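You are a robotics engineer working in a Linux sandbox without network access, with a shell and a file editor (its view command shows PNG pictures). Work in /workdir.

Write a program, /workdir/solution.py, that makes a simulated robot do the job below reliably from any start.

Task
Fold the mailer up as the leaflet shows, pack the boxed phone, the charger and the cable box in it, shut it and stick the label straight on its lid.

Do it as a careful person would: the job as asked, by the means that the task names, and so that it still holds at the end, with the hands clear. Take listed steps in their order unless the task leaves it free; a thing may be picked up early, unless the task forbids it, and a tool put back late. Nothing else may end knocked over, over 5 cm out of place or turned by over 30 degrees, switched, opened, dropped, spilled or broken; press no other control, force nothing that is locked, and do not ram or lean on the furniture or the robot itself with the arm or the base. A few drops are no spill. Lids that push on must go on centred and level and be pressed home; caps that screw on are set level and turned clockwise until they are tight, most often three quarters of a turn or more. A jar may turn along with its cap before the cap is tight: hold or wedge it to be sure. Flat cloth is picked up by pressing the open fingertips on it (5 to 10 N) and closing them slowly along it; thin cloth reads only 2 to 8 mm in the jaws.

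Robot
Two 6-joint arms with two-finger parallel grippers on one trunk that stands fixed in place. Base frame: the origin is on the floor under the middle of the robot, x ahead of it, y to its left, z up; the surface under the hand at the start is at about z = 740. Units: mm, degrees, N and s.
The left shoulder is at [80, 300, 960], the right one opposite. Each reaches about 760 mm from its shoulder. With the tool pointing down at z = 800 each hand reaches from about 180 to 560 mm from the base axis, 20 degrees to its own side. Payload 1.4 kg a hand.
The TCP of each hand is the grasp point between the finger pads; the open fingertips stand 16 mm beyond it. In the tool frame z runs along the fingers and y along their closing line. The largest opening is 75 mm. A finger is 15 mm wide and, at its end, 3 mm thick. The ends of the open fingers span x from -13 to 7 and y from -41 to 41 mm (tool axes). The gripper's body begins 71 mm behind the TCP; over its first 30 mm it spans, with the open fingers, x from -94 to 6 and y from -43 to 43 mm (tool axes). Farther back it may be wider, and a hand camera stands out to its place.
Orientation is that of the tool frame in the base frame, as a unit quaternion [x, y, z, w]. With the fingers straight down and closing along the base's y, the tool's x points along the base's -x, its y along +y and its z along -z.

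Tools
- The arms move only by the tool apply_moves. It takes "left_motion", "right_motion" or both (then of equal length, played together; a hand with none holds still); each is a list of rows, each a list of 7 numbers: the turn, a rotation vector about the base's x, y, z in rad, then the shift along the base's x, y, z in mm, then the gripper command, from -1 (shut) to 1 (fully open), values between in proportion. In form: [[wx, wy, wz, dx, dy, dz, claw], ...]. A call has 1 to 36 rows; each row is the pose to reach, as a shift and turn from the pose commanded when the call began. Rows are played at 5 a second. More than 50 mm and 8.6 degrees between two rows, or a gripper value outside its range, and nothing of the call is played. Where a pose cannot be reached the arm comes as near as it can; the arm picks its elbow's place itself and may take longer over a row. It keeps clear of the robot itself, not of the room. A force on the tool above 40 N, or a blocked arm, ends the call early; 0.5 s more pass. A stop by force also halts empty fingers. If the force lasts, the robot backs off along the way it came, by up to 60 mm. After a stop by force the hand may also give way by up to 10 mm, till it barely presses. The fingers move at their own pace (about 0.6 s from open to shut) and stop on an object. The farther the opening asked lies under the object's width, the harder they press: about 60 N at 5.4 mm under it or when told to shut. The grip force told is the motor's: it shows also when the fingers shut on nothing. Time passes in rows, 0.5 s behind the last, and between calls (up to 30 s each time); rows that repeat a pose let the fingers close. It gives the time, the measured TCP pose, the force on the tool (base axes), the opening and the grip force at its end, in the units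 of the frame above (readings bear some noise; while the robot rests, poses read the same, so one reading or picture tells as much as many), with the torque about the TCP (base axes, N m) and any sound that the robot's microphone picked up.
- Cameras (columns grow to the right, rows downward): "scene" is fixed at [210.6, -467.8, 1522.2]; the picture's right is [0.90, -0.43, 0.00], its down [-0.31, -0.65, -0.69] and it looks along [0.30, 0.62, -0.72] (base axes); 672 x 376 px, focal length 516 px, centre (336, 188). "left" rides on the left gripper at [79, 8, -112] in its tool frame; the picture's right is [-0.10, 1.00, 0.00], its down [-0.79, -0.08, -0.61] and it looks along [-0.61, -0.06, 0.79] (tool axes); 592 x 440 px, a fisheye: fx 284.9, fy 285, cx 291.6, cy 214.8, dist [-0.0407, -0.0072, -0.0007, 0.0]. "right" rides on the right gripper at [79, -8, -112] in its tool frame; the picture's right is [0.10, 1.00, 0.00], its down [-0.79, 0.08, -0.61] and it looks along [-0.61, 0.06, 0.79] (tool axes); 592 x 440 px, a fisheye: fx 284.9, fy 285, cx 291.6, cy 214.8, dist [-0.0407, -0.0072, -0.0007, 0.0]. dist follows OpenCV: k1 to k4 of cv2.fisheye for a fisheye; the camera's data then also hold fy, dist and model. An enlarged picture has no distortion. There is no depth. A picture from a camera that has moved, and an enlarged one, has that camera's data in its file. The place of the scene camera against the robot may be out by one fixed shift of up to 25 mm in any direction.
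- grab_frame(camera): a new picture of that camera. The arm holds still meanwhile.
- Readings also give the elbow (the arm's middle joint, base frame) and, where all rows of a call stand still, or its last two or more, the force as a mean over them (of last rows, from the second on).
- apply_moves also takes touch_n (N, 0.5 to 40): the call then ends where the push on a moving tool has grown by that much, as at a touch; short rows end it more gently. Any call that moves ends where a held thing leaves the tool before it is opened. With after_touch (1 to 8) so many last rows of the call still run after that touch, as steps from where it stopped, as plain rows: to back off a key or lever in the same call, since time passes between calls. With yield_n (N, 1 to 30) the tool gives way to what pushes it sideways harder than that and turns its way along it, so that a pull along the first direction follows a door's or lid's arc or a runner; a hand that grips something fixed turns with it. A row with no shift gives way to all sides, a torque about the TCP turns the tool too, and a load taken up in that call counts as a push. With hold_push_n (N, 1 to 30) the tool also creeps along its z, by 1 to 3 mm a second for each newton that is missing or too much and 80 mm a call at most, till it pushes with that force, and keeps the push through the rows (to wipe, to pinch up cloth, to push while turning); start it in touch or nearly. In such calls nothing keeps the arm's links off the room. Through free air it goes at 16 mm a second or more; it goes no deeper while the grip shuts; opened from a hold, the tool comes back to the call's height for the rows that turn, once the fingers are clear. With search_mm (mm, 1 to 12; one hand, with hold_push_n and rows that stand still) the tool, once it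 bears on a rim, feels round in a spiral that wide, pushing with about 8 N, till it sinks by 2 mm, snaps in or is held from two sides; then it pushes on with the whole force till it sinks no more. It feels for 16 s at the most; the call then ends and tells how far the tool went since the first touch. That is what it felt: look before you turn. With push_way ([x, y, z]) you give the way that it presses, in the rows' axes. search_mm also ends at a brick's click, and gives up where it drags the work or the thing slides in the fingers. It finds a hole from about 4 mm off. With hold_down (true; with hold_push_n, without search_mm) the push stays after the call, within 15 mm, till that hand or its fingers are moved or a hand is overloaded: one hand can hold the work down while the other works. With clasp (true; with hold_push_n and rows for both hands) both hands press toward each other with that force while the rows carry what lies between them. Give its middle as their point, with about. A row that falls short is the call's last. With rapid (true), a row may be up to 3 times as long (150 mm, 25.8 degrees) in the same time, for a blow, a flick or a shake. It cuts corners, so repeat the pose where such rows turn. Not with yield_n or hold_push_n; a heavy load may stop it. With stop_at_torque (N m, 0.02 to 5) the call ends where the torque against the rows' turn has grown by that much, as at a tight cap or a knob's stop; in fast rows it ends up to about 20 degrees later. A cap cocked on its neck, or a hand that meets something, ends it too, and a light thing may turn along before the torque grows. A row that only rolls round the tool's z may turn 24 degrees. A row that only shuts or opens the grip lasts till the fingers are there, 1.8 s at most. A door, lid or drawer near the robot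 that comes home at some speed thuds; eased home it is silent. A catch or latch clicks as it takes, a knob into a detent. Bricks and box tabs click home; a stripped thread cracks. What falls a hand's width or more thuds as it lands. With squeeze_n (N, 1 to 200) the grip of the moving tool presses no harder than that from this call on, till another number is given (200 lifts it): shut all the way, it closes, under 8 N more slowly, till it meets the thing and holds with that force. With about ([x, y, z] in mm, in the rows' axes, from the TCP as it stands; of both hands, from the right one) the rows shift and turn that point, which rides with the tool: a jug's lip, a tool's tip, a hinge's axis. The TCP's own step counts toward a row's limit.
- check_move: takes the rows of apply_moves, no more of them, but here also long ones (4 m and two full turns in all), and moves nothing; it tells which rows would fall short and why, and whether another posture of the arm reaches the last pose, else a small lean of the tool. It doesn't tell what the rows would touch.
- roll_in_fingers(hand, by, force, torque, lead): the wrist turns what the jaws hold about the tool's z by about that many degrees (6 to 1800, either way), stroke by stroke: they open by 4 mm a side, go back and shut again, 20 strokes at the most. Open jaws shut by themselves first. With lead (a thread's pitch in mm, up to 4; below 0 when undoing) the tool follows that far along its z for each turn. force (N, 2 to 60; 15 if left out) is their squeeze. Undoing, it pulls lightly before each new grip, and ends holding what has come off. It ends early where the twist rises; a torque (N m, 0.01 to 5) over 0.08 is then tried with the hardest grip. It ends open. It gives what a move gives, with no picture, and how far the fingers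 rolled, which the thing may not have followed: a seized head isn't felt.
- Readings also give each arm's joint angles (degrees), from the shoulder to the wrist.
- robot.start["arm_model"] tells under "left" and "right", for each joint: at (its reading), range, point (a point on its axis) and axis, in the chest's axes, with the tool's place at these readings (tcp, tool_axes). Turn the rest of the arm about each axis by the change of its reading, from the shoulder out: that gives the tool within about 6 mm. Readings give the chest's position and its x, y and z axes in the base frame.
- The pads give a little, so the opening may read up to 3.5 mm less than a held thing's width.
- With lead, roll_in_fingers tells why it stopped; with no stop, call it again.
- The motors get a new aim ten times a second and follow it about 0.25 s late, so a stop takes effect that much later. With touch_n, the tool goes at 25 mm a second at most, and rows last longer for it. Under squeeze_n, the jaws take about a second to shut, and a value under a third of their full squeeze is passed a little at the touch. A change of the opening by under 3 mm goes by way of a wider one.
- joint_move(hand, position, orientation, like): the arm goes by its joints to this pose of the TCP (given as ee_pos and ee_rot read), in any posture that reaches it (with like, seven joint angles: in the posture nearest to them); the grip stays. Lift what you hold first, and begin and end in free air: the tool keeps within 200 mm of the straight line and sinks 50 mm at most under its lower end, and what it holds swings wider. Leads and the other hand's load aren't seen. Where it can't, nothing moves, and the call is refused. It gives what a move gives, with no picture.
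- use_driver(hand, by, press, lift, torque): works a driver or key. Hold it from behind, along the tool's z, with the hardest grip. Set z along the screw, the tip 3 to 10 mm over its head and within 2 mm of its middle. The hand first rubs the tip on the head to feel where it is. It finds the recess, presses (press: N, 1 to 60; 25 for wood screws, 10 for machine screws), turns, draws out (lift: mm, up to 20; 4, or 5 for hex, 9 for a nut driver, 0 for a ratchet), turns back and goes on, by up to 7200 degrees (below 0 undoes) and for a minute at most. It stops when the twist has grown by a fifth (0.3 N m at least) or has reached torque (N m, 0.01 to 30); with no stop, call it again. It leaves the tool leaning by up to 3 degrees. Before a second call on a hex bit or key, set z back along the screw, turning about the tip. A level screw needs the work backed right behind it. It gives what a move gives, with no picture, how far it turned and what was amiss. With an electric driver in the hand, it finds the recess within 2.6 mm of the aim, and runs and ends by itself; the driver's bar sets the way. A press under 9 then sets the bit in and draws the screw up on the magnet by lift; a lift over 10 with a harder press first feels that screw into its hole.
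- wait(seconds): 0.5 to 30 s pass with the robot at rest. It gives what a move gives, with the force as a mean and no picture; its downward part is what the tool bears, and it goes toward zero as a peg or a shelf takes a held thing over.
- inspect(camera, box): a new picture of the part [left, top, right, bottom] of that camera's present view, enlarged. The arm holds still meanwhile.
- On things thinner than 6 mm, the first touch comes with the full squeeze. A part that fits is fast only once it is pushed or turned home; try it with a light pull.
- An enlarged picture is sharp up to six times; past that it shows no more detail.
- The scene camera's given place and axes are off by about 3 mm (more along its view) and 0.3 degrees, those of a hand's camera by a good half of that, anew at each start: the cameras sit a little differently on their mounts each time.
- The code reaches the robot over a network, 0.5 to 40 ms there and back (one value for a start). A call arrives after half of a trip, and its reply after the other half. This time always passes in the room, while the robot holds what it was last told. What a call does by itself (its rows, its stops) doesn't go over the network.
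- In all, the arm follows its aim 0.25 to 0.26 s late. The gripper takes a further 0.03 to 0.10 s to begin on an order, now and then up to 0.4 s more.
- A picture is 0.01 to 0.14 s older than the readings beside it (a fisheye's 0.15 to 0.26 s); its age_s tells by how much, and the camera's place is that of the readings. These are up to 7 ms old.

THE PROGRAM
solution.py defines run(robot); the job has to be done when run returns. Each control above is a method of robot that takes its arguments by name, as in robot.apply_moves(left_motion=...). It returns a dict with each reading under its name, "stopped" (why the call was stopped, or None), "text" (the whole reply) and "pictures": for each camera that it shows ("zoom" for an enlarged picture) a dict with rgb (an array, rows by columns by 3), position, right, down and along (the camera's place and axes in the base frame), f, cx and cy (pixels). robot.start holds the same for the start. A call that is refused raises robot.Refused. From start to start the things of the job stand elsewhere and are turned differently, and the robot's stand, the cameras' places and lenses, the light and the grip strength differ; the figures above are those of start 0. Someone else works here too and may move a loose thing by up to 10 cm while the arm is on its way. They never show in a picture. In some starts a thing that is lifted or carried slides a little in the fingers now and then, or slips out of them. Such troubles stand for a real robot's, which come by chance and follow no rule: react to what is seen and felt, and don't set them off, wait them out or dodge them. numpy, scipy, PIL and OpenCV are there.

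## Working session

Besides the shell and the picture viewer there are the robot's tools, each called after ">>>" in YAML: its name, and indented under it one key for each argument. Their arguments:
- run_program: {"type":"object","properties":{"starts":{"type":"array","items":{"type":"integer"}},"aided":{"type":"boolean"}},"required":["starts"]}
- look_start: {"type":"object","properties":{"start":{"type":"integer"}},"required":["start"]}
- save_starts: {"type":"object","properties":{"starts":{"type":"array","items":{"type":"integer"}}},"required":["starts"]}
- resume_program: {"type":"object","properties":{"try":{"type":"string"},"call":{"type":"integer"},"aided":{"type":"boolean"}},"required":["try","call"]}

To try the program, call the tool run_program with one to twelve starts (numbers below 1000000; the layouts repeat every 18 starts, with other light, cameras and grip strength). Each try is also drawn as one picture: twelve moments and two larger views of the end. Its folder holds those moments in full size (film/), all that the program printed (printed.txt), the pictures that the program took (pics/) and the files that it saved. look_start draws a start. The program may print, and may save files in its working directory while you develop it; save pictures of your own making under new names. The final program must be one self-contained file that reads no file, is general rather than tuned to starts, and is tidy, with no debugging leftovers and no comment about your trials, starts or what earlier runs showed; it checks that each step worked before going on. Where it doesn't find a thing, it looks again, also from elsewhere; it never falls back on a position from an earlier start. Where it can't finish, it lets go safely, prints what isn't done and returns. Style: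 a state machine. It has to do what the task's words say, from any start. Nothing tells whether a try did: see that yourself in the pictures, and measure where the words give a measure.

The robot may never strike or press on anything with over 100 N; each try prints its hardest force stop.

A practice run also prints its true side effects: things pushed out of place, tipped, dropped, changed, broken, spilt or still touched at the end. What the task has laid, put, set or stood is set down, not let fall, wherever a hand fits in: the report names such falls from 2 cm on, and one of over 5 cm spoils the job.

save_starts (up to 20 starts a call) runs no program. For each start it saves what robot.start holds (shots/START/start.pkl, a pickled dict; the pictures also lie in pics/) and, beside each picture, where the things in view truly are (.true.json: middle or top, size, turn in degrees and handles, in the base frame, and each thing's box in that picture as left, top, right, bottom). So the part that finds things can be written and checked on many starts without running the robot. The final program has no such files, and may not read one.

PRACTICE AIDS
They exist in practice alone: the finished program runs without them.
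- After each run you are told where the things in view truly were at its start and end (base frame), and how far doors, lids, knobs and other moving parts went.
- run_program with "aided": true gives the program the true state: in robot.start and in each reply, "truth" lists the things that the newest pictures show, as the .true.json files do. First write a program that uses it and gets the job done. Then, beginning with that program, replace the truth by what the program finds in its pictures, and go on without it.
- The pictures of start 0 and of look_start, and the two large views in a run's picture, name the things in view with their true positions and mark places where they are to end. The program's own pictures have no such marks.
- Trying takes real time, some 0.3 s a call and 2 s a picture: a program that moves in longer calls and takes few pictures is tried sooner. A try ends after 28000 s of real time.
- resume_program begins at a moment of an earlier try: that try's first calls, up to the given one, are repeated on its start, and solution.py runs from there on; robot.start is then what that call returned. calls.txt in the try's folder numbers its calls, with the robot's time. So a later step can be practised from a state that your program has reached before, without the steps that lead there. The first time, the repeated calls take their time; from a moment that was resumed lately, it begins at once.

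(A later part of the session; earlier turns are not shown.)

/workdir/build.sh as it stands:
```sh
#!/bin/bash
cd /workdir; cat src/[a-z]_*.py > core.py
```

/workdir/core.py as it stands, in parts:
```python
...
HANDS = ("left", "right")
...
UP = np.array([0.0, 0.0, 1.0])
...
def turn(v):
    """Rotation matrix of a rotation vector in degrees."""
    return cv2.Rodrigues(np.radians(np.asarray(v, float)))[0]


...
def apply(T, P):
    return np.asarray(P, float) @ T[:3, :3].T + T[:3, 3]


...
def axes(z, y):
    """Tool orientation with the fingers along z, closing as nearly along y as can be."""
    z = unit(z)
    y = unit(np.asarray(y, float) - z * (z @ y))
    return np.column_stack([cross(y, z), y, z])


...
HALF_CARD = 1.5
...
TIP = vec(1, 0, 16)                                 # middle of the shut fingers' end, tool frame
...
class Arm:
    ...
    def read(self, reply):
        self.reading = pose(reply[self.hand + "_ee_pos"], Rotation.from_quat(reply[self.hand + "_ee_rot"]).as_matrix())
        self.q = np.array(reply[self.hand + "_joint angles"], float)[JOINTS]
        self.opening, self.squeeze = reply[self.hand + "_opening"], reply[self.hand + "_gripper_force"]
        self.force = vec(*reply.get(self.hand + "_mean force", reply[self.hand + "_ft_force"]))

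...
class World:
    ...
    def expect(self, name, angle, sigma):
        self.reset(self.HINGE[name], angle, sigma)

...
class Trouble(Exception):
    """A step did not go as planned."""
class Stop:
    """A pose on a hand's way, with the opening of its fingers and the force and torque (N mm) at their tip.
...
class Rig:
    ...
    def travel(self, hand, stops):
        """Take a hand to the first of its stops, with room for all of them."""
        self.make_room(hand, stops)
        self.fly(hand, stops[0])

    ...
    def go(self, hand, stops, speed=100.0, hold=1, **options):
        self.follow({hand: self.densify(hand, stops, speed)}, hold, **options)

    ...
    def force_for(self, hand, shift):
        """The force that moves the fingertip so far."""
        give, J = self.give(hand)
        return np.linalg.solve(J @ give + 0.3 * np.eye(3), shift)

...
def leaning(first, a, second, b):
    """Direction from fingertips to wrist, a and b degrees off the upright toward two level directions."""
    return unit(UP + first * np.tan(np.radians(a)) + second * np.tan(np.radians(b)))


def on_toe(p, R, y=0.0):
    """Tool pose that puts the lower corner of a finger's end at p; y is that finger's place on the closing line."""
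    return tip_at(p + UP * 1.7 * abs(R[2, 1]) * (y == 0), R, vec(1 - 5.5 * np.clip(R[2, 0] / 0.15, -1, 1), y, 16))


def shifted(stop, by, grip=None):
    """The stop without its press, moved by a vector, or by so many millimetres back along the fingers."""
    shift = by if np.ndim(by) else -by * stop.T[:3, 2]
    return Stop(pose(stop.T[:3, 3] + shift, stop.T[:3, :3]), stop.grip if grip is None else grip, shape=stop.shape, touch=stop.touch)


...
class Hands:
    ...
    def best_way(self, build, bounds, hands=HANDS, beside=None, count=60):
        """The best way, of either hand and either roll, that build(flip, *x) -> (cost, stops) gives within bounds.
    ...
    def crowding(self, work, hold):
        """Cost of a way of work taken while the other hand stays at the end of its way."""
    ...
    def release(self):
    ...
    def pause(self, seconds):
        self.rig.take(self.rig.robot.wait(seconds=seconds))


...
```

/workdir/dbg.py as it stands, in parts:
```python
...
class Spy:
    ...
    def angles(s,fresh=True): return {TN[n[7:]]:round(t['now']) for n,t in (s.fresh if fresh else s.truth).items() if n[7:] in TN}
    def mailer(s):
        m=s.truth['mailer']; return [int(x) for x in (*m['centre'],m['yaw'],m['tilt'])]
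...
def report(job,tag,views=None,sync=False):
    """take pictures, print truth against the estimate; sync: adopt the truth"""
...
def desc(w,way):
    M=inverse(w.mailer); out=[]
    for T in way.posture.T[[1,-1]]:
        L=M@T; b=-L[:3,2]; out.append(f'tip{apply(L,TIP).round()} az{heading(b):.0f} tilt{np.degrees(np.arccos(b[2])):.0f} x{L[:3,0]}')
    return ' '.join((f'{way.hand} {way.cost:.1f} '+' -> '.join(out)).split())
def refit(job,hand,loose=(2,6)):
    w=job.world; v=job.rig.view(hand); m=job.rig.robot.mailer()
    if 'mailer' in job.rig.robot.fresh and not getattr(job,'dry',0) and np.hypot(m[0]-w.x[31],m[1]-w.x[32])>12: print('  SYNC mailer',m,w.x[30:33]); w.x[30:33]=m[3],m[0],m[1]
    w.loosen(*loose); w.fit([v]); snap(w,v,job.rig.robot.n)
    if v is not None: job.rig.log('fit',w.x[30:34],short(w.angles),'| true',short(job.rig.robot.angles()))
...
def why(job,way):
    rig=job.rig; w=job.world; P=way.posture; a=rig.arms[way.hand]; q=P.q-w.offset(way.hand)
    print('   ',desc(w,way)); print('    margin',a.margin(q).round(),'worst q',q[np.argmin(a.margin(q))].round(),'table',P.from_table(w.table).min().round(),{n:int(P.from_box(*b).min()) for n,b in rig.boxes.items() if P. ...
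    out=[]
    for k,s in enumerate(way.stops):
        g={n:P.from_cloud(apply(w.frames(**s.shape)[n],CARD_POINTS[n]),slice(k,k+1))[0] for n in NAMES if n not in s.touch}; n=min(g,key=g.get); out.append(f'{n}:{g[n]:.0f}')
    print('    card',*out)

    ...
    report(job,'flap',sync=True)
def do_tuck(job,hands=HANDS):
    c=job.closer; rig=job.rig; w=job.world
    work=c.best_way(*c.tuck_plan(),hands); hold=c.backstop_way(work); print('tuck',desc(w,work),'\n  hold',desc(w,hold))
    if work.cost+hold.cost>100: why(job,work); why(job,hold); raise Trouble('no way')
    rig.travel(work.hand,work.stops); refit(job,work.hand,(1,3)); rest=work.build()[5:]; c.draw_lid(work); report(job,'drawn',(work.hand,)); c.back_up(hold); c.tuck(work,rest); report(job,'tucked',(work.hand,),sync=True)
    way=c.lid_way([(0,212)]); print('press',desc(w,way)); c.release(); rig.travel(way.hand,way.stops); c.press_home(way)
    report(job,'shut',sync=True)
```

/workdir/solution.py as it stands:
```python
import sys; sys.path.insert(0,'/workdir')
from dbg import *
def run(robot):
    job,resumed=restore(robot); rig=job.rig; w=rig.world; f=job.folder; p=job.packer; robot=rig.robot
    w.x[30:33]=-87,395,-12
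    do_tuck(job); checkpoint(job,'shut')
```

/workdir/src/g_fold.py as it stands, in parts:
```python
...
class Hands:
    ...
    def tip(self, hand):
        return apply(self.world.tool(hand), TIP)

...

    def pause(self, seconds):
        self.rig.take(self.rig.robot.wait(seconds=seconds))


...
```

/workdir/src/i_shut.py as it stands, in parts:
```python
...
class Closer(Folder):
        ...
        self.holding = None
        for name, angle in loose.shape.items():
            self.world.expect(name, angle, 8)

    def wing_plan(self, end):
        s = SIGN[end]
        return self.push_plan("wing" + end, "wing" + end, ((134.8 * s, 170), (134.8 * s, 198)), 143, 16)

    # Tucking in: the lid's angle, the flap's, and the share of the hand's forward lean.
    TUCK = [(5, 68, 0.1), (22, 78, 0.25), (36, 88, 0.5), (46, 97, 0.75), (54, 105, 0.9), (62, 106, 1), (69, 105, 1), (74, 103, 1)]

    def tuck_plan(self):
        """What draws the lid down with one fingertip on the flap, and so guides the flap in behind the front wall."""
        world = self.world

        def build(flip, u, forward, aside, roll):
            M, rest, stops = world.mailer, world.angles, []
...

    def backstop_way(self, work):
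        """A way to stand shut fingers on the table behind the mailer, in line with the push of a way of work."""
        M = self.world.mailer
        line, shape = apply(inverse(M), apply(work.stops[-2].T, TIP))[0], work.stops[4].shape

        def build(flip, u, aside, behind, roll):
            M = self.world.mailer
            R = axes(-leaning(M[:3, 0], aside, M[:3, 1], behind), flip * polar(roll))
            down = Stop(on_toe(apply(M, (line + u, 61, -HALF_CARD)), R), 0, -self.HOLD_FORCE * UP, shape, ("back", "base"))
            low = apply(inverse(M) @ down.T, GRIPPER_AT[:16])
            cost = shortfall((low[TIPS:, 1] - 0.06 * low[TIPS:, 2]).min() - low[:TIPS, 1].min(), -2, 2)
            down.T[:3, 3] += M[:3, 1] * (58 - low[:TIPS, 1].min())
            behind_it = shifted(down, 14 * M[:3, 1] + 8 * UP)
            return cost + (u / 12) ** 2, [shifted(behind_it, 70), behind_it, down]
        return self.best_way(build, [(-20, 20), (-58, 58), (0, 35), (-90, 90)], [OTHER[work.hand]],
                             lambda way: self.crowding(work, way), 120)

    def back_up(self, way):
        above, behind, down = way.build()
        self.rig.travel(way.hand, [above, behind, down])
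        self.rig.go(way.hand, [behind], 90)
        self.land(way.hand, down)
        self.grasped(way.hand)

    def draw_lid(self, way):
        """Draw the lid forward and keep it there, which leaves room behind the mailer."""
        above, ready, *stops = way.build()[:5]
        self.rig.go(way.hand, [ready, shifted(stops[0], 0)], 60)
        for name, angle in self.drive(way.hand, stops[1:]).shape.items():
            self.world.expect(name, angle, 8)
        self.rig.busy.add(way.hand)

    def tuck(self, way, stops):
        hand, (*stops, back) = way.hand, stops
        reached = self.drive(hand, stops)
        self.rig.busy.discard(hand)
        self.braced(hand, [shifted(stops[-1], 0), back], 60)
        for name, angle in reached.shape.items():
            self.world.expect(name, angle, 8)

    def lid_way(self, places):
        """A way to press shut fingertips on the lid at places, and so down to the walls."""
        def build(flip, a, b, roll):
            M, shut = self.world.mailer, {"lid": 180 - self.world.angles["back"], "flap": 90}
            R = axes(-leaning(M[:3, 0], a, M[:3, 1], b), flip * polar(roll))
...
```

```bash
cd /workdir && cat lg.sh; cat runs/075_start10/printed.txt | cut -c1-200;  ./lg.sh 075 356 420 'lid|flap|wing' | cut -c1-190
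```

```text
#!/bin/bash
# lg.sh RUN FROM TO [keys regex] : compact log
python - "$@" <<'P'
import sys,re,glob
f=glob.glob(f'/workdir/runs/{sys.argv[1]}*/log.txt')[0]; a,b=int(sys.argv[2]),int(sys.argv[3]); keys=sys.argv[4] if len(sys.argv)>4 else '.'; n=0
for l in open(f):
    t=l.split()
    if t[0].isdigit(): n=int(t[0])
    if not a<=n<=b or re.search('fly<|land<hold|release<|settle<',l): continue
    if t[0].isdigit():
        head,tail=l.split(' | '); 
        parts=re.split(r' (?=[LR]\[)',head)
        keep=[p for p in parts[1:] if not re.search(r'felt\[[^\]]* -(1[4-9]|2\d)\]|o2\.\d/(5|6)\d',p)] or parts[1:]
        if len(parts)>2 and t[2].startswith(('braced<roll','roll')): keep=[p for p in parts[1:] if not re.search(r'o[12]\.\d/(5|6)\d',p)] or keep
        ang,m=tail.rsplit('m[',1)
        l=' '.join([t[0],t[2].split('<')[0],*[re.sub(r' F\d+','',re.sub(r'-?\d+\.\d*',lambda x:str(round(float(x[0]))),p)) for p in keep],*[x for x in ang.split() if re.match(keys,x)],re.sub(r'[\[\],]+',' ',m).strip()])
    print(l.strip()[:200])
P
tuck left 1.0 tip[ -8. 90. 197.] az-180 tilt33 x[-0.8 -0. -0.6] -> tip[-19. -79. 105.] az-142 tilt44 x[-0.8 0.3 -0.5] 
  hold right 2.9 tip[ 6. 78. 8.] az10 tilt54 x[ 0.2 -1. -0. ] -> tip[ 6. 64. -0.] az10 tilt54 x[ 0.2 -1. -0. ]
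drawn #362 true: flap=78 wingR=91 lid=21 wingL=89 topR=80 topL=83 outerR=90 innerR=99 feR=90 front=87 [395, -12, 741, -87, 0] L[ -3.9  -2.  166.2] R[133.3  33.4 161.2]
tucked #374 true: back=88 front=87 innerR=99 flap=62 lid=22 outerR=90 topR=80 beL=90 feL=90 innerL=96 [403, -11, 741, -88, 0] L[-19.  -75.3 107.3] R[ 6.  66.8 -6.5]
  mailer moved [-88.5 393.1 -15. ]
press left 0.2 tip[ 2. 27. 150.] az-146 tilt9 x[-0.9 0.5 -0.1] -> tip[ 2. -37. 61.] az-146 tilt9 x[-0.9 0.5 -0.1]
shut #381 true: back=91 topR=80 wingR=91 innerR=99 outerR=90 lid=52 flap=47 feR=90 wingL=89 front=87 [395, -12, 741, -90, 0] L[  4.5  28.7 179. ] R[62.6 76.4 46.2]
== CK shut call 382 t=745 cpu=6
fit [-88.5 393.1 -15.  738. ] front=85 back=84 lid=-18 flap=62 feR=90 beR=90 wingR=91 outerR=91 topR=80 innerR=99 feL=90 beL=90 wingL=89 outerL=90 topL=83 innerL=96 | true flap=62 wingR=91 t
359 draw_lid L[-3 92 192] e[0 2 3 ] felt[0 0 -1] flap=62 wingR=91 lid=-18 wingL=89 395  -12 -87  0
360 braced L[-3 38 186 ] e[0 1 -1] felt[0 0 -1] flap=71 wingR=91 lid=3 wingL=89 395  -12 -87  0
361 braced L[-4 -2 166] e[-1 -2 -2 ] felt[0 0 -2] flap=78 wingR=91 lid=21 wingL=89 395  -12 -87  0
364 back_up L[-4 -1 166] e[-1 -1 -2] felt[0 0 -2] R[3 78 12] e[-2 0 4] felt[0 0 0] flap=78 lid=20 wingL=89 wingR=91 395  -12 -87  0
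365 land L[-4 -1 166] e[-1 0 -2] felt[0 0 -2] R[5 61 0] e[-1 -3 -5] felt[1 -1 0] flap=79 lid=20 wingL=89 wingR=91 395  -12 -87  0
366 land L[-4 -1 166] e[-1 -1 -2] felt[0 -1 -2] flap=79 lid=20 wingL=89 wingR=91 395  -12 -87  0
367 braced L[-5 -22 144 ] e[-2 2 0] felt[1 1 -4] flap=91 lid=31 wingL=89 wingR=91 395  -12 -87  0
368 braced L[-6 -32 123] e[-3 2 0] felt[0 2 -3] flap=100 lid=41 wingL=89 wingR=91 395  -12 -87  0
369 braced L[-7 -34 106] e[-4 5 -1] felt[0 1 -1] flap=105 lid=45 wingL=89 403  -11 -88  0
370 braced L[-6 -38 94] e[-3 6 2 ] felt[0 1 -1] flap=107 lid=50 wingL=89 403  -11 -88  0
371 braced L[-9 -40 78 ] e[-6 8 -1] felt[0 0 0] flap=62 lid=22 wingL=89 403  -11 -88  0
372 braced L[-9 -41 71 ] e[-6 9 2] felt[0 0 0] flap=62 lid=22 wingL=89 403  -11 -88  0
373 braced L[-19 -75 107] e[0 3 2] felt[0 -1 1] flap=62 lid=22 403  -11 -88  0
377 press_home L[0 26 164] e[-2 -1 10] felt[1 2 -3] flap=62 lid=23 wingR=91 wingL=89 399  -13 -89  0
378 press_home L[1 -22 63] e[-1 15 5] felt[0 -2 -14] lid=86 flap=33 wingR=91 wingL=89 395  -12 -90  0
380 press_home L[4 29 179 ] e[2 2 4] felt[0 1 -1] wingR=91 lid=52 flap=47 wingL=89 395  -12 -90  0
```

```bash
cd /workdir && sed -n 8,22p runs/075_start10/log.txt | cut -c1-260; ls runs/075_start10/ runs/075_start10/film
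```

```text
365 t710 land<back_up L[-4. -1. 166.3] e[-1.1 -0.5 -1.9] felt[0 0 -2] F8 R[5.2 61.3 0.4] e[-0.6 -2.9 -5.1] felt[1 -1 0] F11 | flap=79 back=86 lid=20 innerR=99 outerR=90 wingL=89 topR=80 beL=90 wingR=91 innerL=96 m[395, -12][-87, 0]
366 t713 land<back_up L[-4. -1.1 166.3] e[-1.1 -0.6 -1.9] felt[0 -1 -2] F7 R[5.9 66.8 -6.6] e[0. 2.7 -3.6] felt[0 1 -17] F19 | flap=79 back=86 lid=20 innerR=99 wingL=89 outerR=90 beL=90 topR=80 wingR=91 innerL=96 m[395, -12][-87, 0]
367 t714 braced<drive L[-4.7 -21.7 144. ] e[-1.7 1.9 -0.2] felt[1 1 -4] F7 R[5.6 66.5 -6.7] e[-0.2 2.4 -3.7] felt[0 1 -17] F21 | flap=91 back=88 lid=31 wingL=89 innerR=99 outerR=90 beL=90 topR=80 wingR=91 topL=83 m[395, -12][-87, 0]
368 t716 braced<drive L[-5.7 -32.5 123.3] e[-2.8 2. -0.5] felt[0 2 -3] F6 R[5.4 66.4 -6.7] e[-0.4 2.3 -3.7] felt[0 0 -17] F19 | flap=100 back=88 lid=41 wingL=89 innerR=99 front=87 outerR=90 beL=90 wingR=91 topR=80 m[395, -12][-87, 0]
369 t717 braced<drive L[-6.8 -34. 106.2] e[-3.8 5.3 -0.6] felt[0 1 -1] F6 R[5.4 66.3 -6.6] e[-0.4 2.2 -3.6] felt[0 -1 -17] F22 | flap=105 back=88 lid=45 front=87 wingL=89 innerR=99 outerR=90 topL=83 topR=80 beL=90 m[403, -11][-88, 0]
370 t718 braced<drive L[-6.3 -38.4 93.8] e[-3.3 5.9 2. ] felt[0 1 -1] F6 R[5.6 66.3 -6.6] e[-0.2 2.2 -3.6] felt[0 0 -17] F20 | flap=107 back=88 lid=50 front=87 wingL=89 innerR=99 outerR=90 topL=83 feL=90 topR=80 m[403, -11][-88, 0]
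371 t719 braced<drive L[-9. -40.2 78. ] e[-6.1 7.6 -0.6] felt[0 0 0] F3 R[5.6 66.2 -6.6] e[-0.2 2.1 -3.6] felt[0 -1 -17] F20 | back=88 front=87 flap=62 topL=83 lid=22 feL=90 innerR=99 wingL=89 outerR=90 innerL=96 m[403, -11][-88, 0]
372 t720 braced<drive L[-8.7 -40.9 71. ] e[-5.8 9.1 1.9] felt[0 0 0] F4 R[5.6 66.2 -6.6] e[-0.2 2.1 -3.6] felt[0 0 -17] F20 | back=88 front=87 feL=90 topL=83 flap=62 innerR=99 lid=22 wingL=89 innerL=96 outerR=90 m[403, -11][-88, 0]
373 t722 braced<tuck L[-19. -75.3 107.3] e[0.5 2.6 1.7] felt[0 -1 1] F7 R[6. 66.8 -6.5] e[0.1 2.7 -3.5] felt[0 1 -17] F19 | back=88 front=87 innerR=99 flap=62 lid=22 outerR=90 topR=80 beL=90 feL=90 innerL=96 m[403, -11][-88, 0]
375 t726 release<do_tuck R[62.5 74.3 41.8] e[0.6 0.7 -4. ] felt[0 -1 0] F4 | back=88 wingR=91 topR=80 innerR=99 outerR=90 front=87 lid=22 flap=62 feR=90 feL=90 m[399, -13][-89, 0]
376 t729 fly<travel L[2.4 30.1 176.8] e[0.1 3. 2.2] felt[0 0 0] F12 | flap=62 back=88 wingR=91 topR=80 lid=22 innerR=99 outerR=90 feR=90 wingL=89 front=87 m[399, -13][-89, 0]
377 t730 press_home<do_tuck L[0.4 26. 164.2] e[-1.8 -1.1 10.5] felt[1 2 -3] F11 | flap=62 lid=23 back=88 wingR=91 topR=80 innerR=99 outerR=90 wingL=89 feR=90 topL=83 m[399, -13][-89, 0]
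378 t736 press_home<do_tuck L[1. -22.3 62.8] e[-1.2 14.8 4.8] felt[0 -2 -14] F17 | lid=86 flap=33 front=87 back=91 topR=80 wingR=91 innerR=99 outerR=90 wingL=89 topL=83 m[395, -12][-90, 0]
380 t744 press_home<do_tuck L[4.5 28.7 179. ] e[2.3 1.7 4.4] felt[0 1 -1] F13 | back=91 topR=80 wingR=91 innerR=99 outerR=90 lid=52 flap=47 feR=90 wingL=89 front=87 m[395, -12][-90, 0]
runs/075_start10/:
calls.txt
film
film.png
fit_358.png
log.txt
look_362.pkl
look_374.pkl
look_381.pkl
pics
printed.txt
solution.py

runs/075_start10/film:
00_493s.png
01_520s.png
02_520s.png
03_548s.png
04_581s.png
05_613s.png
06_613s.png
07_646s.png
08_683s.png
09_720s.png
10_720s.png
11_745s.png
```

View /workdir/runs/075_start10/film.png

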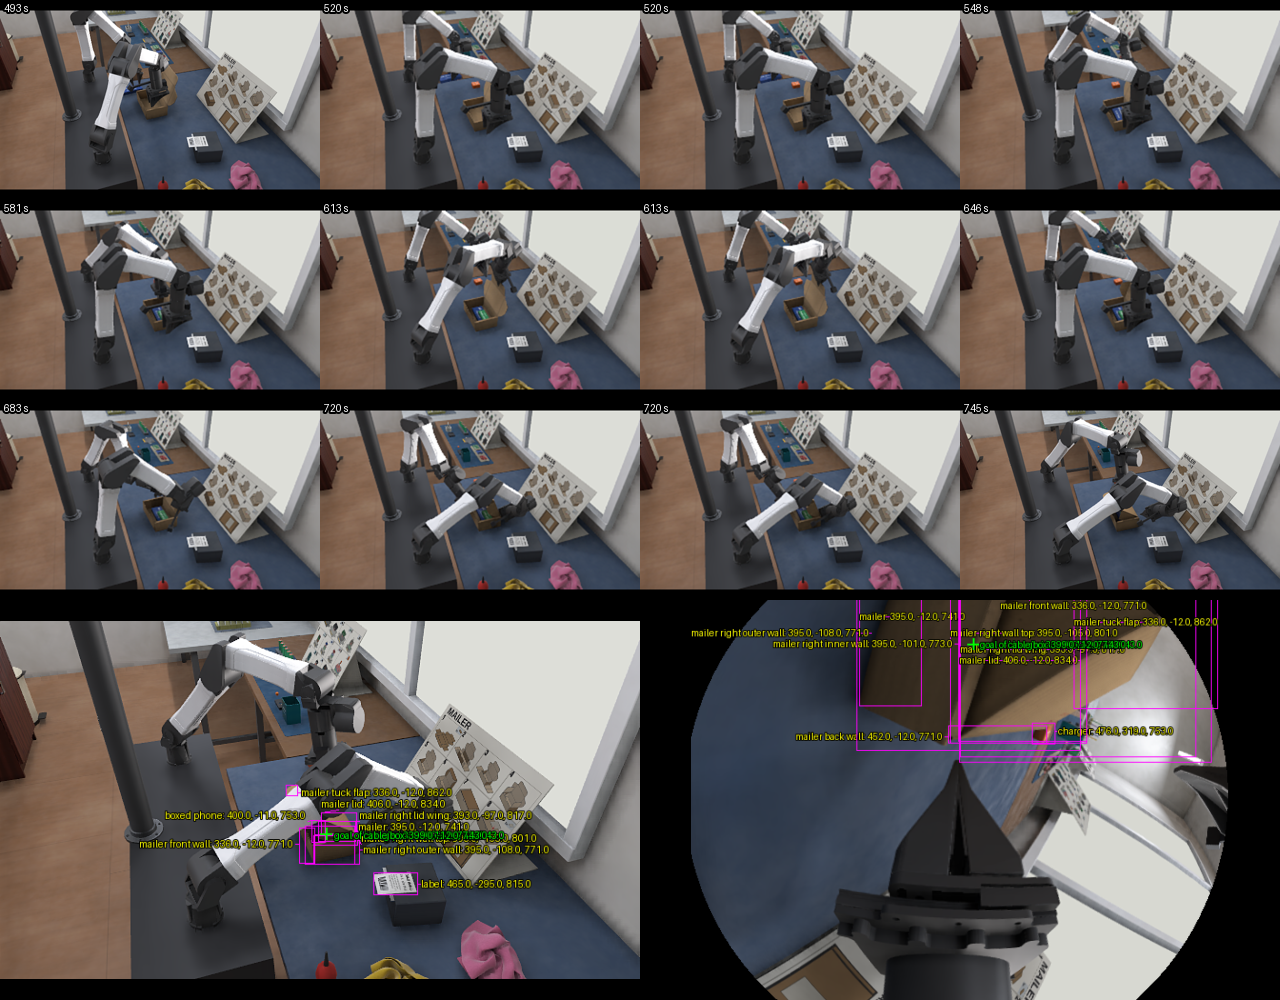

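```bash
cd /workdir && cp src/i_shut.py old/i_shut_backstop.py && python - <<'E'
p='src/i_shut.py'; s=open(p).read()
a=s.index('    # Tucking in:')
s=s[:a]+'''    # Tucking in: the angle of the lid from the table behind, the flap's, and the hand's lean toward the front.
    TUCK = [(90, 70, 0), (107, 78, 0), (122, 90, 0), (133, 103, 5), (143, 113, 17), (152, 114, 25), (159, 109, 27)]

    def tuck_plan(self):
        """What shuts the lid: one fingertip draws it down by the flap till the other comes to lie on it; the two bend
        the flap between them and guide it in behind the front wall, and the second presses the lid home."""
        world = self.world

        def build(flip, u, aside):
            M, wall, stops = world.mailer, world.angles["back"], []

            def orientation(lean):
                return turn(M[:3, 0] * lean) @ axes(-leaning(M[:3, 0], aside, UP, 0), flip * M[:3, 1])

            def stop(lid, flap, lean):
                shape = {"back": max(wall, 88), "lid": lid - max(wall, 88), "flap": flap} if stops else {}
                frames, R = world.frames(**shape), orientation(lean)
                p, normal = apply(frames["flap"], (u, 259, -HALF_CARD)), frames["lid"][:3, 2]
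                grip = (apply(frames["lid"], (u, 200, -HALF_CARD)) - p) @ normal / (flip * R[:, 1] @ normal) if lid > 120 else 44
                return Stop(on_toe(p, R, -flip * grip / 2), grip, -np.interp(lid, (60, 140), (1, 3.5)) * UP, shape, ("lid", "flap", "front"))

            def on_lid(lid, flap, v, force):
                shape = {"back": 90, "lid": lid - 90, "flap": flap}
                T = on_toe(apply(world.frames(**shape)["lid"], (u, v, -HALF_CARD)), orientation(0), flip * 30)
                return Stop(T, 60, -force * UP, shape, ("lid", "flap", "front"))
            for step in [(wall + world.angles["lid"], world.angles["flap"], 0)] + self.TUCK:
                stops.append(stop(*step))
            stops += [on_lid(163, 100, 198, 4), on_lid(172, 95, 202, 5), on_lid(181, 90, 205, 10)]
            return (u / 30) ** 2 + (aside / 30) ** 2, [shifted(stops[0], 45), shifted(stops[0], 10)] + stops + [shifted(stops[-1], 70)]
        return build, [(-30, 30), (-40, 40)]

    def tuck(self, way):
        rig, hand = self.rig, way.hand
        above, ready, *stops, clear = way.build()
        rig.go(hand, [ready, shifted(stops[0], 0)], 60)
        for stop in stops[1:]:
            rig.go(hand, [stop], 45)
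        self.pause(6)
        rig.go(hand, [shifted(stops[-1], 0), shifted(stops[-1], 15 * UP)], 20)
        rig.go(hand, [clear], 90)
        for name, angle in clear.shape.items():
            self.world.expect(name, angle, 4)
'''
open(p,'w').write(s)
p='dbg.py'; s=open(p).read()
s=s[:s.index('def do_tuck')]+'''def do_tuck(job,hands=HANDS):
    c=job.closer; rig=job.rig; w=job.world
    work=c.best_way(*c.tuck_plan(),hands,None,30); print('tuck',desc(w,work),[round(s.grip) for s in work.stops])
    if work.cost>100: why(job,work); raise Trouble('no way')
    rig.travel(work.hand,work.stops); refit(job,work.hand,(1,3)); c.tuck(work); report(job,'tucked',(work.hand,'scene'),sync=True)
'''
open(p,'w').write(s)
E
./build.sh && python dry.py 074_start10 356 2>&1 | tail -12 | cut -c1-200
```

```text
tuck left 2.1 tip[ 1. 110. 198.] az-180 tilt38 x[-0.8 -0. -0.6] -> tip[-36. -61. 117.] az-180 tilt38 x[-0.8 -0. -0.6] [44, 44, 44, 44, 44, 38, 40, 38, 38, 42, 60, 60, 60, 60]
tucked
dry ok 1.539672171
```

>>> resume_program:
  try: "074_start10"
  call: 356
  aided: true

```text
start 10: the program ran to its end; ended at 725 s after 19 calls; force stops 0; side effects: wm box lid is still touched; picture: runs/076_start10/film.png
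truly, at the start (base frame, mm): mailer middle [359.0, -2.0, 741.0], turned -91.0 degrees; boxed phone middle [293.0, 288.0, 750.0], turned -84.0 degrees; mailer inside top [363.0, -2.0, 743.0], turned -91.0 degrees; charger middle [450.0, 286.0, 753.0], turned 91.0 degrees; cable box middle [505.0, 185.0, 749.0], turned 11.0 degrees; label middle [465.0, -295.0, 815.0], turned -103.0 degrees; mailer right outer wall middle [357.0, -128.0, 741.0], turned to -0.0 degrees (shut 90.0, open 0.0); mailer left inner wall middle [363.0, 190.0, 741.0], turned to 0.0 degrees (shut 90.0, open 0.0); mailer right front ear middle [272.0, -118.0, 741.0], turned to -0.0 degrees (shut 90.0, open 0.0); mailer right wall top middle [357.0, -160.0, 741.0], turned to 0.0 degrees (shut 90.0, open 0.0); mailer left wall top middle [362.0, 157.0, 741.0], turned to 0.0 degrees (shut 90.0, open 0.0); mailer front wall middle [273.0, 0.0, 741.0], turned to 0.0 degrees (shut 90.0, open 0.0); mailer right inner wall middle [356.0, -193.0, 741.0], turned to 0.0 degrees (shut 90.0, open 0.0); mailer left outer wall middle [362.0, 124.0, 741.0], turned to -0.0 degrees (shut 90.0, open 0.0); mailer left front ear middle [276.0, 118.0, 741.0], turned to -0.0 degrees (shut 90.0, open 0.0); mailer right back ear middle [443.0, -121.0, 741.0], turned to 0.0 degrees (shut 90.0, open 0.0)
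truly, at the end (base frame, mm): mailer middle [394.0, -11.0, 741.0], turned -87.0 degrees; boxed phone middle [399.0, -10.0, 753.0], turned -179.0 degrees; charger middle [476.0, 319.0, 753.0], turned 99.0 degrees; cable box middle [406.0, -42.0, 772.0], turned 3.0 degrees; label middle [465.0, -295.0, 815.0], turned -103.0 degrees; mailer tuck flap middle [332.0, -14.0, 857.0], turned to 47.4 degrees (shut 90.0, open 0.0); mailer lid middle [404.0, -10.0, 832.0], turned to 54.9 degrees (shut 90.0, open 0.0); mailer left lid wing middle [386.0, 74.0, 814.0], turned to 89.0 degrees (shut 90.0, open 0.0); mailer left wall top middle [389.0, 82.0, 801.0], turned to 82.6 degrees (shut 90.0, open 0.0); mailer front wall middle [335.0, -14.0, 771.0], turned to 87.8 degrees (shut 90.0, open 0.0); mailer left front ear middle [355.0, 80.0, 771.0], turned to 89.5 degrees (shut 90.0, open 0.0); mailer right lid wing middle [396.0, -95.0, 814.0], turned to 91.2 degrees (shut 90.0, open 0.0); mailer right wall top middle [399.0, -104.0, 801.0], turned to 80.3 degrees (shut 90.0, open 0.0); mailer left inner wall middle [389.0, 79.0, 772.0], turned to 96.6 degrees (shut 90.0, open 0.0); mailer left outer wall middle [388.0, 86.0, 771.0], turned to 89.6 degrees (shut 90.0, open 0.0); mailer right outer wall middle [400.0, -107.0, 771.0], turned to 89.6 degrees (shut 90.0, open 0.0)
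truly, parts that move: mailer right outer wall turns from 90 (shut) to 0 (open) degrees: -0 at the start, -0 to 89.6 on the way, 89.6 at the end; mailer left inner wall turns from 90 (shut) to 0 (open) degrees: 0 at the start, 0 to 96.6 on the way, 96.6 at the end; mailer right front ear turns from 90 (shut) to 0 (open) degrees: -0 at the start, -0 to 89.5 on the way, 89.5 at the end; mailer right wall top turns from 90 (shut) to 0 (open) degrees: 0 at the start, 0 to 80.3 on the way, 80.3 at the end; mailer left wall top turns from 90 (shut) to 0 (open) degrees: 0 at the start, 0 to 82.8 on the way, 82.6 at the end; mailer front wall turns from 90 (shut) to 0 (open) degrees: 0 at the start, 0 to 87.8 on the way, 87.8 at the end; mailer right inner wall turns from 90 (shut) to 0 (open) degrees: 0 at the start, 0 to 99 on the way, 99 at the end; mailer left outer wall turns from 90 (shut) to 0 (open) degrees: -0 at the start, -0 to 89.6 on the way, 89.6 at the end
tuck left 2.1 tip[ 1. 110. 198.] az-180 tilt38 x[-0.8 -0. -0.6] -> tip[-36. -61. 117.] az-180 tilt38 x[-0.8 -0. -0.6] [44, 44, 44, 44, 44, 38, 40, 38, 38, 42, 60, 60, 60, 60]
tucked #374 true: flap=47 lid=55 wingL=89 topL=83 front=88 wingR=91 feL=90 topR=80 innerL=97 outerL=90 [394, -11, 741, -87, 0] L[-33.6 -57.1 119.6] R[133.5  32.7 161.4]
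== CK shut call 375 t=725 cpu=1
```

```bash
cd /workdir && cat runs/076_start10/printed.txt | cut -c1-200;  ./lg.sh 076 356 420 'lid|flap|back|front' | cut -c1-190
```

```text
tuck left 2.1 tip[ 1. 110. 198.] az-180 tilt38 x[-0.8 -0. -0.6] -> tip[-36. -61. 117.] az-180 tilt38 x[-0.8 -0. -0.6] [44, 44, 44, 44, 44, 38, 40, 38, 38, 42, 60, 60, 60, 60]
tucked #374 true: flap=47 lid=55 wingL=89 topL=83 front=88 wingR=91 feL=90 topR=80 innerL=97 outerL=90 [394, -11, 741, -87, 0] L[-33.6 -57.1 119.6] R[133.5  32.7 161.4]
== CK shut call 375 t=725 cpu=1
fit [-88.5 393.4 -15.3 738. ] front=86 back=85 lid=-18 flap=62 feR=90 beR=90 wingR=91 outerR=90 topR=80 innerR=99 feL=90 beL=90 wingL=89 outerL=90 topL=83 innerL=96 | true flap=62 wingR=91 t
359 tuck L[8 111 195] e[0 2 5] felt[1 0 -1] o44/0 flap=62 lid=-18 back=85 395  -12 -88  0
360 tuck L[6 57 182] e[-1 3 -4] felt[0 0 -1] o44/0 flap=74 lid=5 back=85 395  -12 -88  0
361 tuck L[6 21 166] e[-2 3 -3] felt[0 0 -3] o44/0 flap=78 lid=22 back=86 395  -12 -88  0
362 tuck L[5 -7 141] e[-2 0 -1] felt[1 0 -4] o38/1 flap=89 lid=33 front=87 back=88 395  -12 -88  0
363 tuck L[4 -23 117] e[-3 -8 -4 ] felt[0 1 -3] o41/1 flap=89 lid=49 front=87 back=89 395  -12 -88  0
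364 tuck L[-2 -40 90] e[-9 -18 -15] felt[1 2 -2] o38/1 flap=73 lid=69 front=87 397  -12 -88  0
365 tuck L[-3 -44 75] e[-10 -18 -17 ] felt[1 2 -3] o38/1 flap=72 lid=78 front=87 397  -12 -88  0
366 tuck L[2 -43 69] e[-5 -13 -12] felt[0 2 -3] o42/1 flap=71 front=88 lid=80 399  -12 -88  0
367 tuck L[3 -41 84] e[-4 8 -3] felt[0 -2 -2] o60/1 flap=61 lid=73 front=88 395  -11 -87  0
368 tuck L[1 -52 70] e[-6 5 -6] felt[0 -1 -3] o60/0 flap=58 lid=83 front=88 395  -11 -87  0
369 tuck L[0 -52 64] e[-7 9 1] felt[2 -1 -11] o59/0 flap=34 front=88 lid=86 395  -11 -87  0
371 tuck L[6 -49 80] e[-1 12 3] felt[1 -2 0] o60/0 flap=47 lid=76 front=88 395  -11 -87  0
372 tuck L[-34 -57 120] e[3 4 2] felt[0 0 0] o60/0 flap=47 lid=54 front=88 394  -11 -87  0
```

```bash
cd /workdir && python - <<'E'
p='src/g_fold.py'; s=open(p).read()
s=s.replace('''    def pause(self, seconds):''','''    def steer(self, hand, stops, most, speed=45.0):
        """Take a hand through its stops against forces that are not well known: what it misses each by is turned into
        more press, up to most newtons. Returns how far it stays from the last."""
        extra = np.zeros(3)
        for stop in stops:
            for _ in range(4):
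                self.rig.go(hand, [Stop(stop.T, stop.grip, stop.press + extra, torque=stop.torque)], speed)
                miss = apply(stop.T, TIP) - self.tip(hand)
                extra += 0.7 * self.rig.force_for(hand, miss)
                extra *= most / max(np.linalg.norm(extra), most)
                if np.linalg.norm(miss) < 4:
                    break
        return np.linalg.norm(miss)

    def pause(self, seconds):''')
open(p,'w').write(s)
p='src/i_shut.py'; s=open(p).read()
s=s.replace("def build(flip, u, aside):\n            M, wall","def build(flip, u, high, low):\n            M, wall")
s=s.replace('''            def orientation(lean):
                return turn(M[:3, 0] * lean) @ axes(-leaning(M[:3, 0], aside, UP, 0), flip * M[:3, 1])''','''            def orientation(lid, lean):
                aside = np.interp(lid, (95, 135), (high, low))
                return turn(M[:3, 0] * lean) @ axes(-leaning(M[:3, 0], aside, UP, 0), flip * M[:3, 1])''')
s=s.replace("world.frames(**shape), orientation(lean)","world.frames(**shape), orientation(lid, lean)").replace("orientation(0), flip * 30)","orientation(lid, 0), flip * 30)")
s=s.replace("return (u / 30) ** 2 + (aside / 30) ** 2, [shifted","return (u / 30) ** 2 + (high / 40) ** 2 + (low / 15) ** 2, [shifted").replace("[(-30, 30), (-40, 40)]","[(-30, 30), (-45, 45), (-35, 35)]")
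s=s.replace('''        for stop in stops[1:]:
            rig.go(hand, [stop], 45)
''','''        self.steer(hand, stops[1:-3], 8)
        self.steer(hand, stops[-3:-1], 4)
        rig.go(hand, stops[-1:], 30)
''')
s=s.replace("grip, -np.interp(lid, (60, 140), (1, 3.5)) * UP, shape","grip, press, shape").replace("                return Stop(on_toe(p, R, -flip","                press = np.interp(lid, (60, 120), (1, 3)) * -UP + np.interp(lid, (115, 150), (0, 3)) * M[:3, 1]\n                return Stop(on_toe(p, R, -flip")
open(p,'w').write(s)
E
./build.sh && python dry.py 074_start10 356 2>&1 | tail -12 | cut -c1-200
```

```text
tuck right 1.6 tip[ 7. 110. 198.] az-0 tilt42 x[ 0.7 -0. -0.7] -> tip[ 4. -61. 129.] az180 tilt1 x[ 1. -0. 0.] [44, 44, 44, 44, 44, 38, 40, 38, 38, 42, 60, 60, 60, 60]
tucked
dry ok 1.605614541
```

>>> resume_program:
  try: "074_start10"
  call: 356
  aided: true

```text
start 10: the program ran to its end; ended at 748 s after 38 calls; force stops 0; side effects: none; picture: runs/077_start10/film.png
truly, at the start (base frame, mm): mailer middle [359.0, -2.0, 741.0], turned -91.0 degrees; boxed phone middle [293.0, 288.0, 750.0], turned -84.0 degrees; mailer inside top [363.0, -2.0, 743.0], turned -91.0 degrees; charger middle [450.0, 286.0, 753.0], turned 91.0 degrees; cable box middle [505.0, 185.0, 749.0], turned 11.0 degrees; label middle [465.0, -295.0, 815.0], turned -103.0 degrees; mailer right outer wall middle [357.0, -128.0, 741.0], turned to -0.0 degrees (shut 90.0, open 0.0); mailer left inner wall middle [363.0, 190.0, 741.0], turned to 0.0 degrees (shut 90.0, open 0.0); mailer right front ear middle [272.0, -118.0, 741.0], turned to -0.0 degrees (shut 90.0, open 0.0); mailer right wall top middle [357.0, -160.0, 741.0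], turned to 0.0 degrees (shut 90.0, open 0.0); mailer left wall top middle [362.0, 157.0, 741.0], turned to 0.0 degrees (shut 90.0, open 0.0); mailer front wall middle [273.0, 0.0, 741.0], turned to 0.0 degrees (shut 90.0, open 0.0); mailer right inner wall middle [356.0, -193.0, 741.0], turned to 0.0 degrees (shut 90.0, open 0.0); mailer left outer wall middle [362.0, 124.0, 741.0], turned to -0.0 degrees (shut 90.0, open 0.0); mailer left front ear middle [276.0, 118.0, 741.0], turned to -0.0 degrees (shut 90.0, open 0.0); mailer right back ear middle [443.0, -121.0, 741.0], turned to 0.0 degrees (shut 90.0, open 0.0)
truly, at the end (base frame, mm): mailer middle [397.0, -14.0, 741.0], turned -84.0 degrees; boxed phone middle [402.0, -13.0, 753.0], turned -177.0 degrees; mailer inside top [401.0, -14.0, 743.0], turned -84.0 degrees; charger middle [476.0, 319.0, 753.0], turned 99.0 degrees; cable box middle [410.0, -44.0, 772.0], turned 6.0 degrees; label middle [465.0, -295.0, 815.0], turned -103.0 degrees; mailer tuck flap middle [336.0, -21.0, 863.0], turned to 36.1 degrees (shut 90.0, open 0.0); mailer lid middle [407.0, -13.0, 832.0], turned to 54.1 degrees (shut 90.0, open 0.0); mailer front wall middle [339.0, -20.0, 771.0], turned to 86.9 degrees (shut 90.0, open 0.0); mailer left lid wing middle [386.0, 70.0, 815.0], turned to 88.9 degrees (shut 90.0, open 0.0); mailer right lid wing middle [403.0, -99.0, 815.0], turned to 91.1 degrees (shut 90.0, open 0.0); mailer left wall top middle [388.0, 78.0, 801.0], turned to 82.7 degrees (shut 90.0, open 0.0); mailer right wall top middle [407.0, -107.0, 801.0], turned to 80.2 degrees (shut 90.0, open 0.0); mailer left front ear middle [355.0, 75.0, 771.0], turned to 89.5 degrees (shut 90.0, open 0.0); mailer right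 front ear middle [373.0, -110.0, 771.0], turned to 89.5 degrees (shut 90.0, open 0.0); mailer left inner wall middle [388.0, 75.0, 772.0], turned to 96.6 degrees (shut 90.0, open 0.0)
truly, parts that move: mailer right outer wall turns from 90 (shut) to 0 (open) degrees: -0 at the start, -0 to 89.6 on the way, 89.6 at the end; mailer left inner wall turns from 90 (shut) to 0 (open) degrees: 0 at the start, 0 to 96.6 on the way, 96.6 at the end; mailer right front ear turns from 90 (shut) to 0 (open) degrees: -0 at the start, -0 to 89.5 on the way, 89.5 at the end; mailer right wall top turns from 90 (shut) to 0 (open) degrees: 0 at the start, 0 to 80.2 on the way, 80.2 at the end; mailer left wall top turns from 90 (shut) to 0 (open) degrees: 0 at the start, 0 to 82.8 on the way, 82.7 at the end; mailer front wall turns from 90 (shut) to 0 (open) degrees: 0 at the start, 0 to 86.9 on the way, 86.9 at the end; mailer right inner wall turns from 90 (shut) to 0 (open) degrees: 0 at the start, 0 to 99 on the way, 99 at the end; mailer left outer wall turns from 90 (shut) to 0 (open) degrees: -0 at the start, -0 to -0 on the way, -0 at the end
tuck right 1.6 tip[ 7. 110. 198.] az-0 tilt42 x[ 0.7 -0. -0.7] -> tip[ 4. -61. 129.] az180 tilt1 x[ 1. -0. 0.] [44, 44, 44, 44, 44, 38, 40, 38, 38, 42, 60, 60, 60, 60]
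tucked #393 true: flap=36 lid=54 front=87 wingL=89 wingR=91 topL=83 topR=80 feL=90 feR=90 innerL=97 innerR=99 [397, -14, 741, -84, 0] L[-309.7  -54.3  176.8] R[  2.7 -58.5 127.7]
  mailer moved [-87.1 392.6 -15.7]
== CK shut call 394 t=748 cpu=2
```

```bash
cd /workdir && cat runs/077_start10/printed.txt | cut -c1-200;  ./lg.sh 077 356 420 'lid|flap|back|front' | cut -c1-190
```

```text
tuck right 1.6 tip[ 7. 110. 198.] az-0 tilt42 x[ 0.7 -0. -0.7] -> tip[ 4. -61. 129.] az180 tilt1 x[ 1. -0. 0.] [44, 44, 44, 44, 44, 38, 40, 38, 38, 42, 60, 60, 60, 60]
tucked #393 true: flap=36 lid=54 front=87 wingL=89 wingR=91 topL=83 topR=80 feL=90 feR=90 innerL=97 innerR=99 [397, -14, 741, -84, 0] L[-309.7  -54.3  176.8] R[  2.7 -58.5 127.7]
  mailer moved [-87.1 392.6 -15.7]
== CK shut call 394 t=748 cpu=2
fit [-87.1 392.6 -15.7 737.9] front=86 back=85 lid=-18 flap=62 feR=90 beR=90 wingR=91 outerR=90 topR=80 innerR=99 feL=90 beL=90 wingL=89 outerL=90 topL=83 innerL=96 | true flap=62 lid=-18 wi
360 tuck R[0 109 191] e[-1 0 1] felt[0 1 0] o44/0 flap=65 lid=-18 back=85 395  -12 -87  0
361 steer R[0 53 182] e[0 0 -5] felt[0 0 -1] o44/0 flap=76 lid=7 back=85 395  -12 -87  0
362 steer R[0 53 182] e[0 0 -5] felt[1 0 0] o44/0 flap=76 lid=7 back=85 395  -12 -87  0
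363 steer R[0 53 183] e[0 0 -4] felt[1 0 0] o44/0 flap=74 lid=7 back=85 395  -12 -87  0
364 steer R[-1 19 169] e[-1 1 1] felt[1 0 -1] o44/0 flap=73 lid=21 back=88 front=87 395  -12 -87  0
365 steer R[-2 -4 149] e[0 4 9] felt[1 0 -4] o38/1 flap=85 lid=29 front=87 back=89 395  -12 -87  0
366 steer R[-2 -5 147 ] e[-1 2 7 ] felt[0 1 -5] o38/2 flap=85 lid=29 front=87 back=89 395  -12 -87  0
367 steer R[-2 -6 146] e[0 2 6] felt[0 1 -6] o38/2 flap=85 lid=30 front=87 back=89 395  -12 -87  0
368 steer R[-1 -9 141] e[0 -1 1] felt[0 1 -6] o38/1 flap=86 lid=33 front=87 back=89 395  -12 -87  0
369 steer R[1 -21 112] e[-2 -6 -6 ] felt[1 2 -4] o38/4 flap=100 lid=51 front=87 back=90 396  -12 -87  0
370 steer R[3 -20 111] e[0 -5 -7] felt[1 2 -2] o39/3 flap=101 lid=51 front=87 back=90 397  -12 -87  0
371 steer R[4 -18 112] e[0 -3 -6] felt[1 2 -1] o38/3 flap=103 lid=50 front=87 back=90 399  -12 -87  0
372 steer R[5 -15 112] e[2 0 -6] felt[0 1 0] o43/1 flap=96 lid=49 front=87 back=90 403  -12 -87  0
373 steer R[6 -15 106] e[2 5 4] felt[0 2 -1] o36/2 flap=92 lid=56 front=87 413  -12 -87  0
374 steer R[6 -15 106] e[1 5 4] felt[0 2 -2] o38/2 flap=92 lid=56 front=87 414  -12 -87  0
375 steer R[5 -16 106] e[0 5 4] felt[0 1 -3] o38/2 flap=92 lid=56 front=87 414  -12 -87  0
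376 steer R[4 -17 106] e[0 4 4] felt[0 1 -4] o38/2 flap=91 lid=56 front=87 414  -12 -87  0
377 steer R[4 -27 85] e[0 -1 -4] felt[0 1 -1] o38/2 flap=81 lid=71 front=87 414  -12 -87  0
378 steer R[4 -27 85] e[0 -1 -4] felt[0 1 0] o37/1 flap=81 lid=71 front=87 414  -12 -87  0
379 steer R[4 -27 86] e[0 -1 -2] felt[0 1 1] o37/0 flap=81 lid=70 front=87 414  -12 -87  0
380 steer R[4 -29 80] e[0 0 2] felt[0 2 0] o42/0 flap=79 lid=72 front=87 414  -12 -87  0
381 steer R[1 -38 82] e[-4 12 -2] felt[0 -2 -2] o60/0 flap=61 lid=73 front=87 411  -11 -86  0
382 steer R[1 -44 83] e[-4 6 -2] felt[0 -2 -2] o60/1 flap=61 lid=74 front=87 409  -12 -86  0
383 steer R[4 -50 83] e[0 0 -1] felt[0 -2 -1] o60/1 flap=61 lid=75 front=87 407  -12 -86  0
384 steer R[7 -63 71] e[2 -6 -2] felt[0 -1 -2] o60/1 flap=52 front=87 lid=84 397  -14 -84  0
385 steer R[7 -63 70] e[2 -6 -2] felt[0 0 -2] o60/0 flap=52 front=87 lid=84 397  -14 -84  0
386 steer R[7 -62 71] e[2 -6 -2] felt[0 0 -2] o60/0 flap=51 front=87 lid=84 397  -14 -84  0
387 steer R[7 -62 71] e[2 -5 -2] felt[0 1 -1] o60/0 flap=51 front=87 lid=84 397  -14 -84  0
388 tuck R[6 -63 64] e[2 -2 5] felt[-1 1 -13] o59/0 flap=25 front=87 lid=87 397  -14 -84  0
390 tuck R[4 -60 75] e[0 0 1] felt[0 0 -1] o60/0 flap=34 front=87 lid=81 397  -14 -84  0
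391 tuck R[3 -58 128] e[-1 2 -1] felt[0 0 1] o60/0 flap=36 lid=54 front=87 397  -14 -84  0
```

```bash
cd /workdir && python - <<'E'
p='src/i_shut.py'; s=open(p).read(); o=open('old/i_shut_backstop.py').read()
bs=o[o.index('    def backstop_way'):o.index('    def draw_lid')]
bs=bs.replace("apply(work.stops[-2].T, TIP))[0], work.stops[4].shape","apply(work.stops[-5].T, TIP))[0], work.stops[4].shape").replace("(58 - low","(55 - low").replace("14 * M[:3, 1]","17 * M[:3, 1]")
a=s.index('    def tuck(self')
s=s[:a]+bs+'''    def draw_lid(self, way):
        """Draw the lid forward and keep it there, which leaves room behind the mailer."""
        above, ready, *stops = way.build()[:5]
        self.rig.go(way.hand, [ready, shifted(stops[0], 0)] + stops[1:], 60)
        for name, angle in stops[-1].shape.items():
            self.world.expect(name, angle, 8)
        self.rig.busy.add(way.hand)

    def tuck(self, way):
        rig, hand = self.rig, way.hand
        *stops, clear = way.build()[5:]
        self.steer(hand, stops[:-3], 8)
        rig.go(hand, stops[-3:], 40)
        self.pause(6)
        rig.go(hand, [shifted(stops[-1], 0), shifted(stops[-1], 15 * UP)], 20)
        rig.go(hand, [clear], 90)
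        rig.busy.discard(hand)
        for name, angle in clear.shape.items():
            self.world.expect(name, angle, 4)
'''
s=s.replace("(133, 103, 5), (143, 113, 17), (152, 114, 25), (159, 109, 27)]","(133, 106, 5), (143, 119, 19), (152, 121, 28), (160, 116, 30)]")
s=s.replace("(1, 3)) * -UP + np.interp(lid, (115, 150), (0, 3)) * M[:3, 1]","(1, 3)) * -UP + np.interp(lid, (115, 145), (0, 3.5)) * M[:3, 1]")
s=s.replace("on_lid(163, 100, 198, 4)","on_lid(165, 100, 198, 3)").replace("202, 5)","202, 4)").replace("205, 10)","205, 8)")
open(p,'w').write(s)
p='dbg.py'; s=open(p).read()
s=s[:s.index('def do_tuck')]+'''def do_tuck(job,hands=HANDS):
    c=job.closer; rig=job.rig; w=job.world
    pairs=[]
    for h in hands:
        work=c.best_way(*c.tuck_plan(),[h],None,30); hold=c.backstop_way(work); pairs.append((work.cost+hold.cost+c.crowding(work,hold),work,hold))
    cost,work,hold=min(pairs,key=lambda p:p[0])
    print('tuck',cost,desc(w,work),[round(s.grip) for s in work.stops],'\\n  hold',desc(w,hold))
    if cost>100: why(job,work); why(job,hold); raise Trouble('no way')
    rig.travel(work.hand,work.stops); refit(job,work.hand,(1,3)); c.draw_lid(work); c.back_up(hold); report(job,'drawn',(work.hand,)); c.tuck(work); c.release(); report(job,'tucked',(work.hand,'scene'),sync=True)
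'''
open(p,'w').write(s)
E
./build.sh && python dry.py 074_start10 356 2>&1 | tail -12 | cut -c1-200
```

```text
    card lid:31 lid:14 lid:-1
Traceback (most recent call last):
  File "/workdir/dry.py", line 27, in <module>
    import runpy; runpy.run_path('solution.py')['run'](None); print('dry ok',time.process_time())
                  ~~~~~~~~~~~~~~~~~~~~~~~~~~~~~~~~~~~~^^^^^^
  File "solution.py", line 6, in run
    do_tuck(job); checkpoint(job,'shut')
    ~~~~~~~^^^^^
  File "/workdir/dbg.py", line 205, in do_tuck
    if cost>100: why(job,work); why(job,hold); raise Trouble('no way')
                                               ^^^^^^^^^^^^^^^^^^^^^^^
core.Trouble: no way
```

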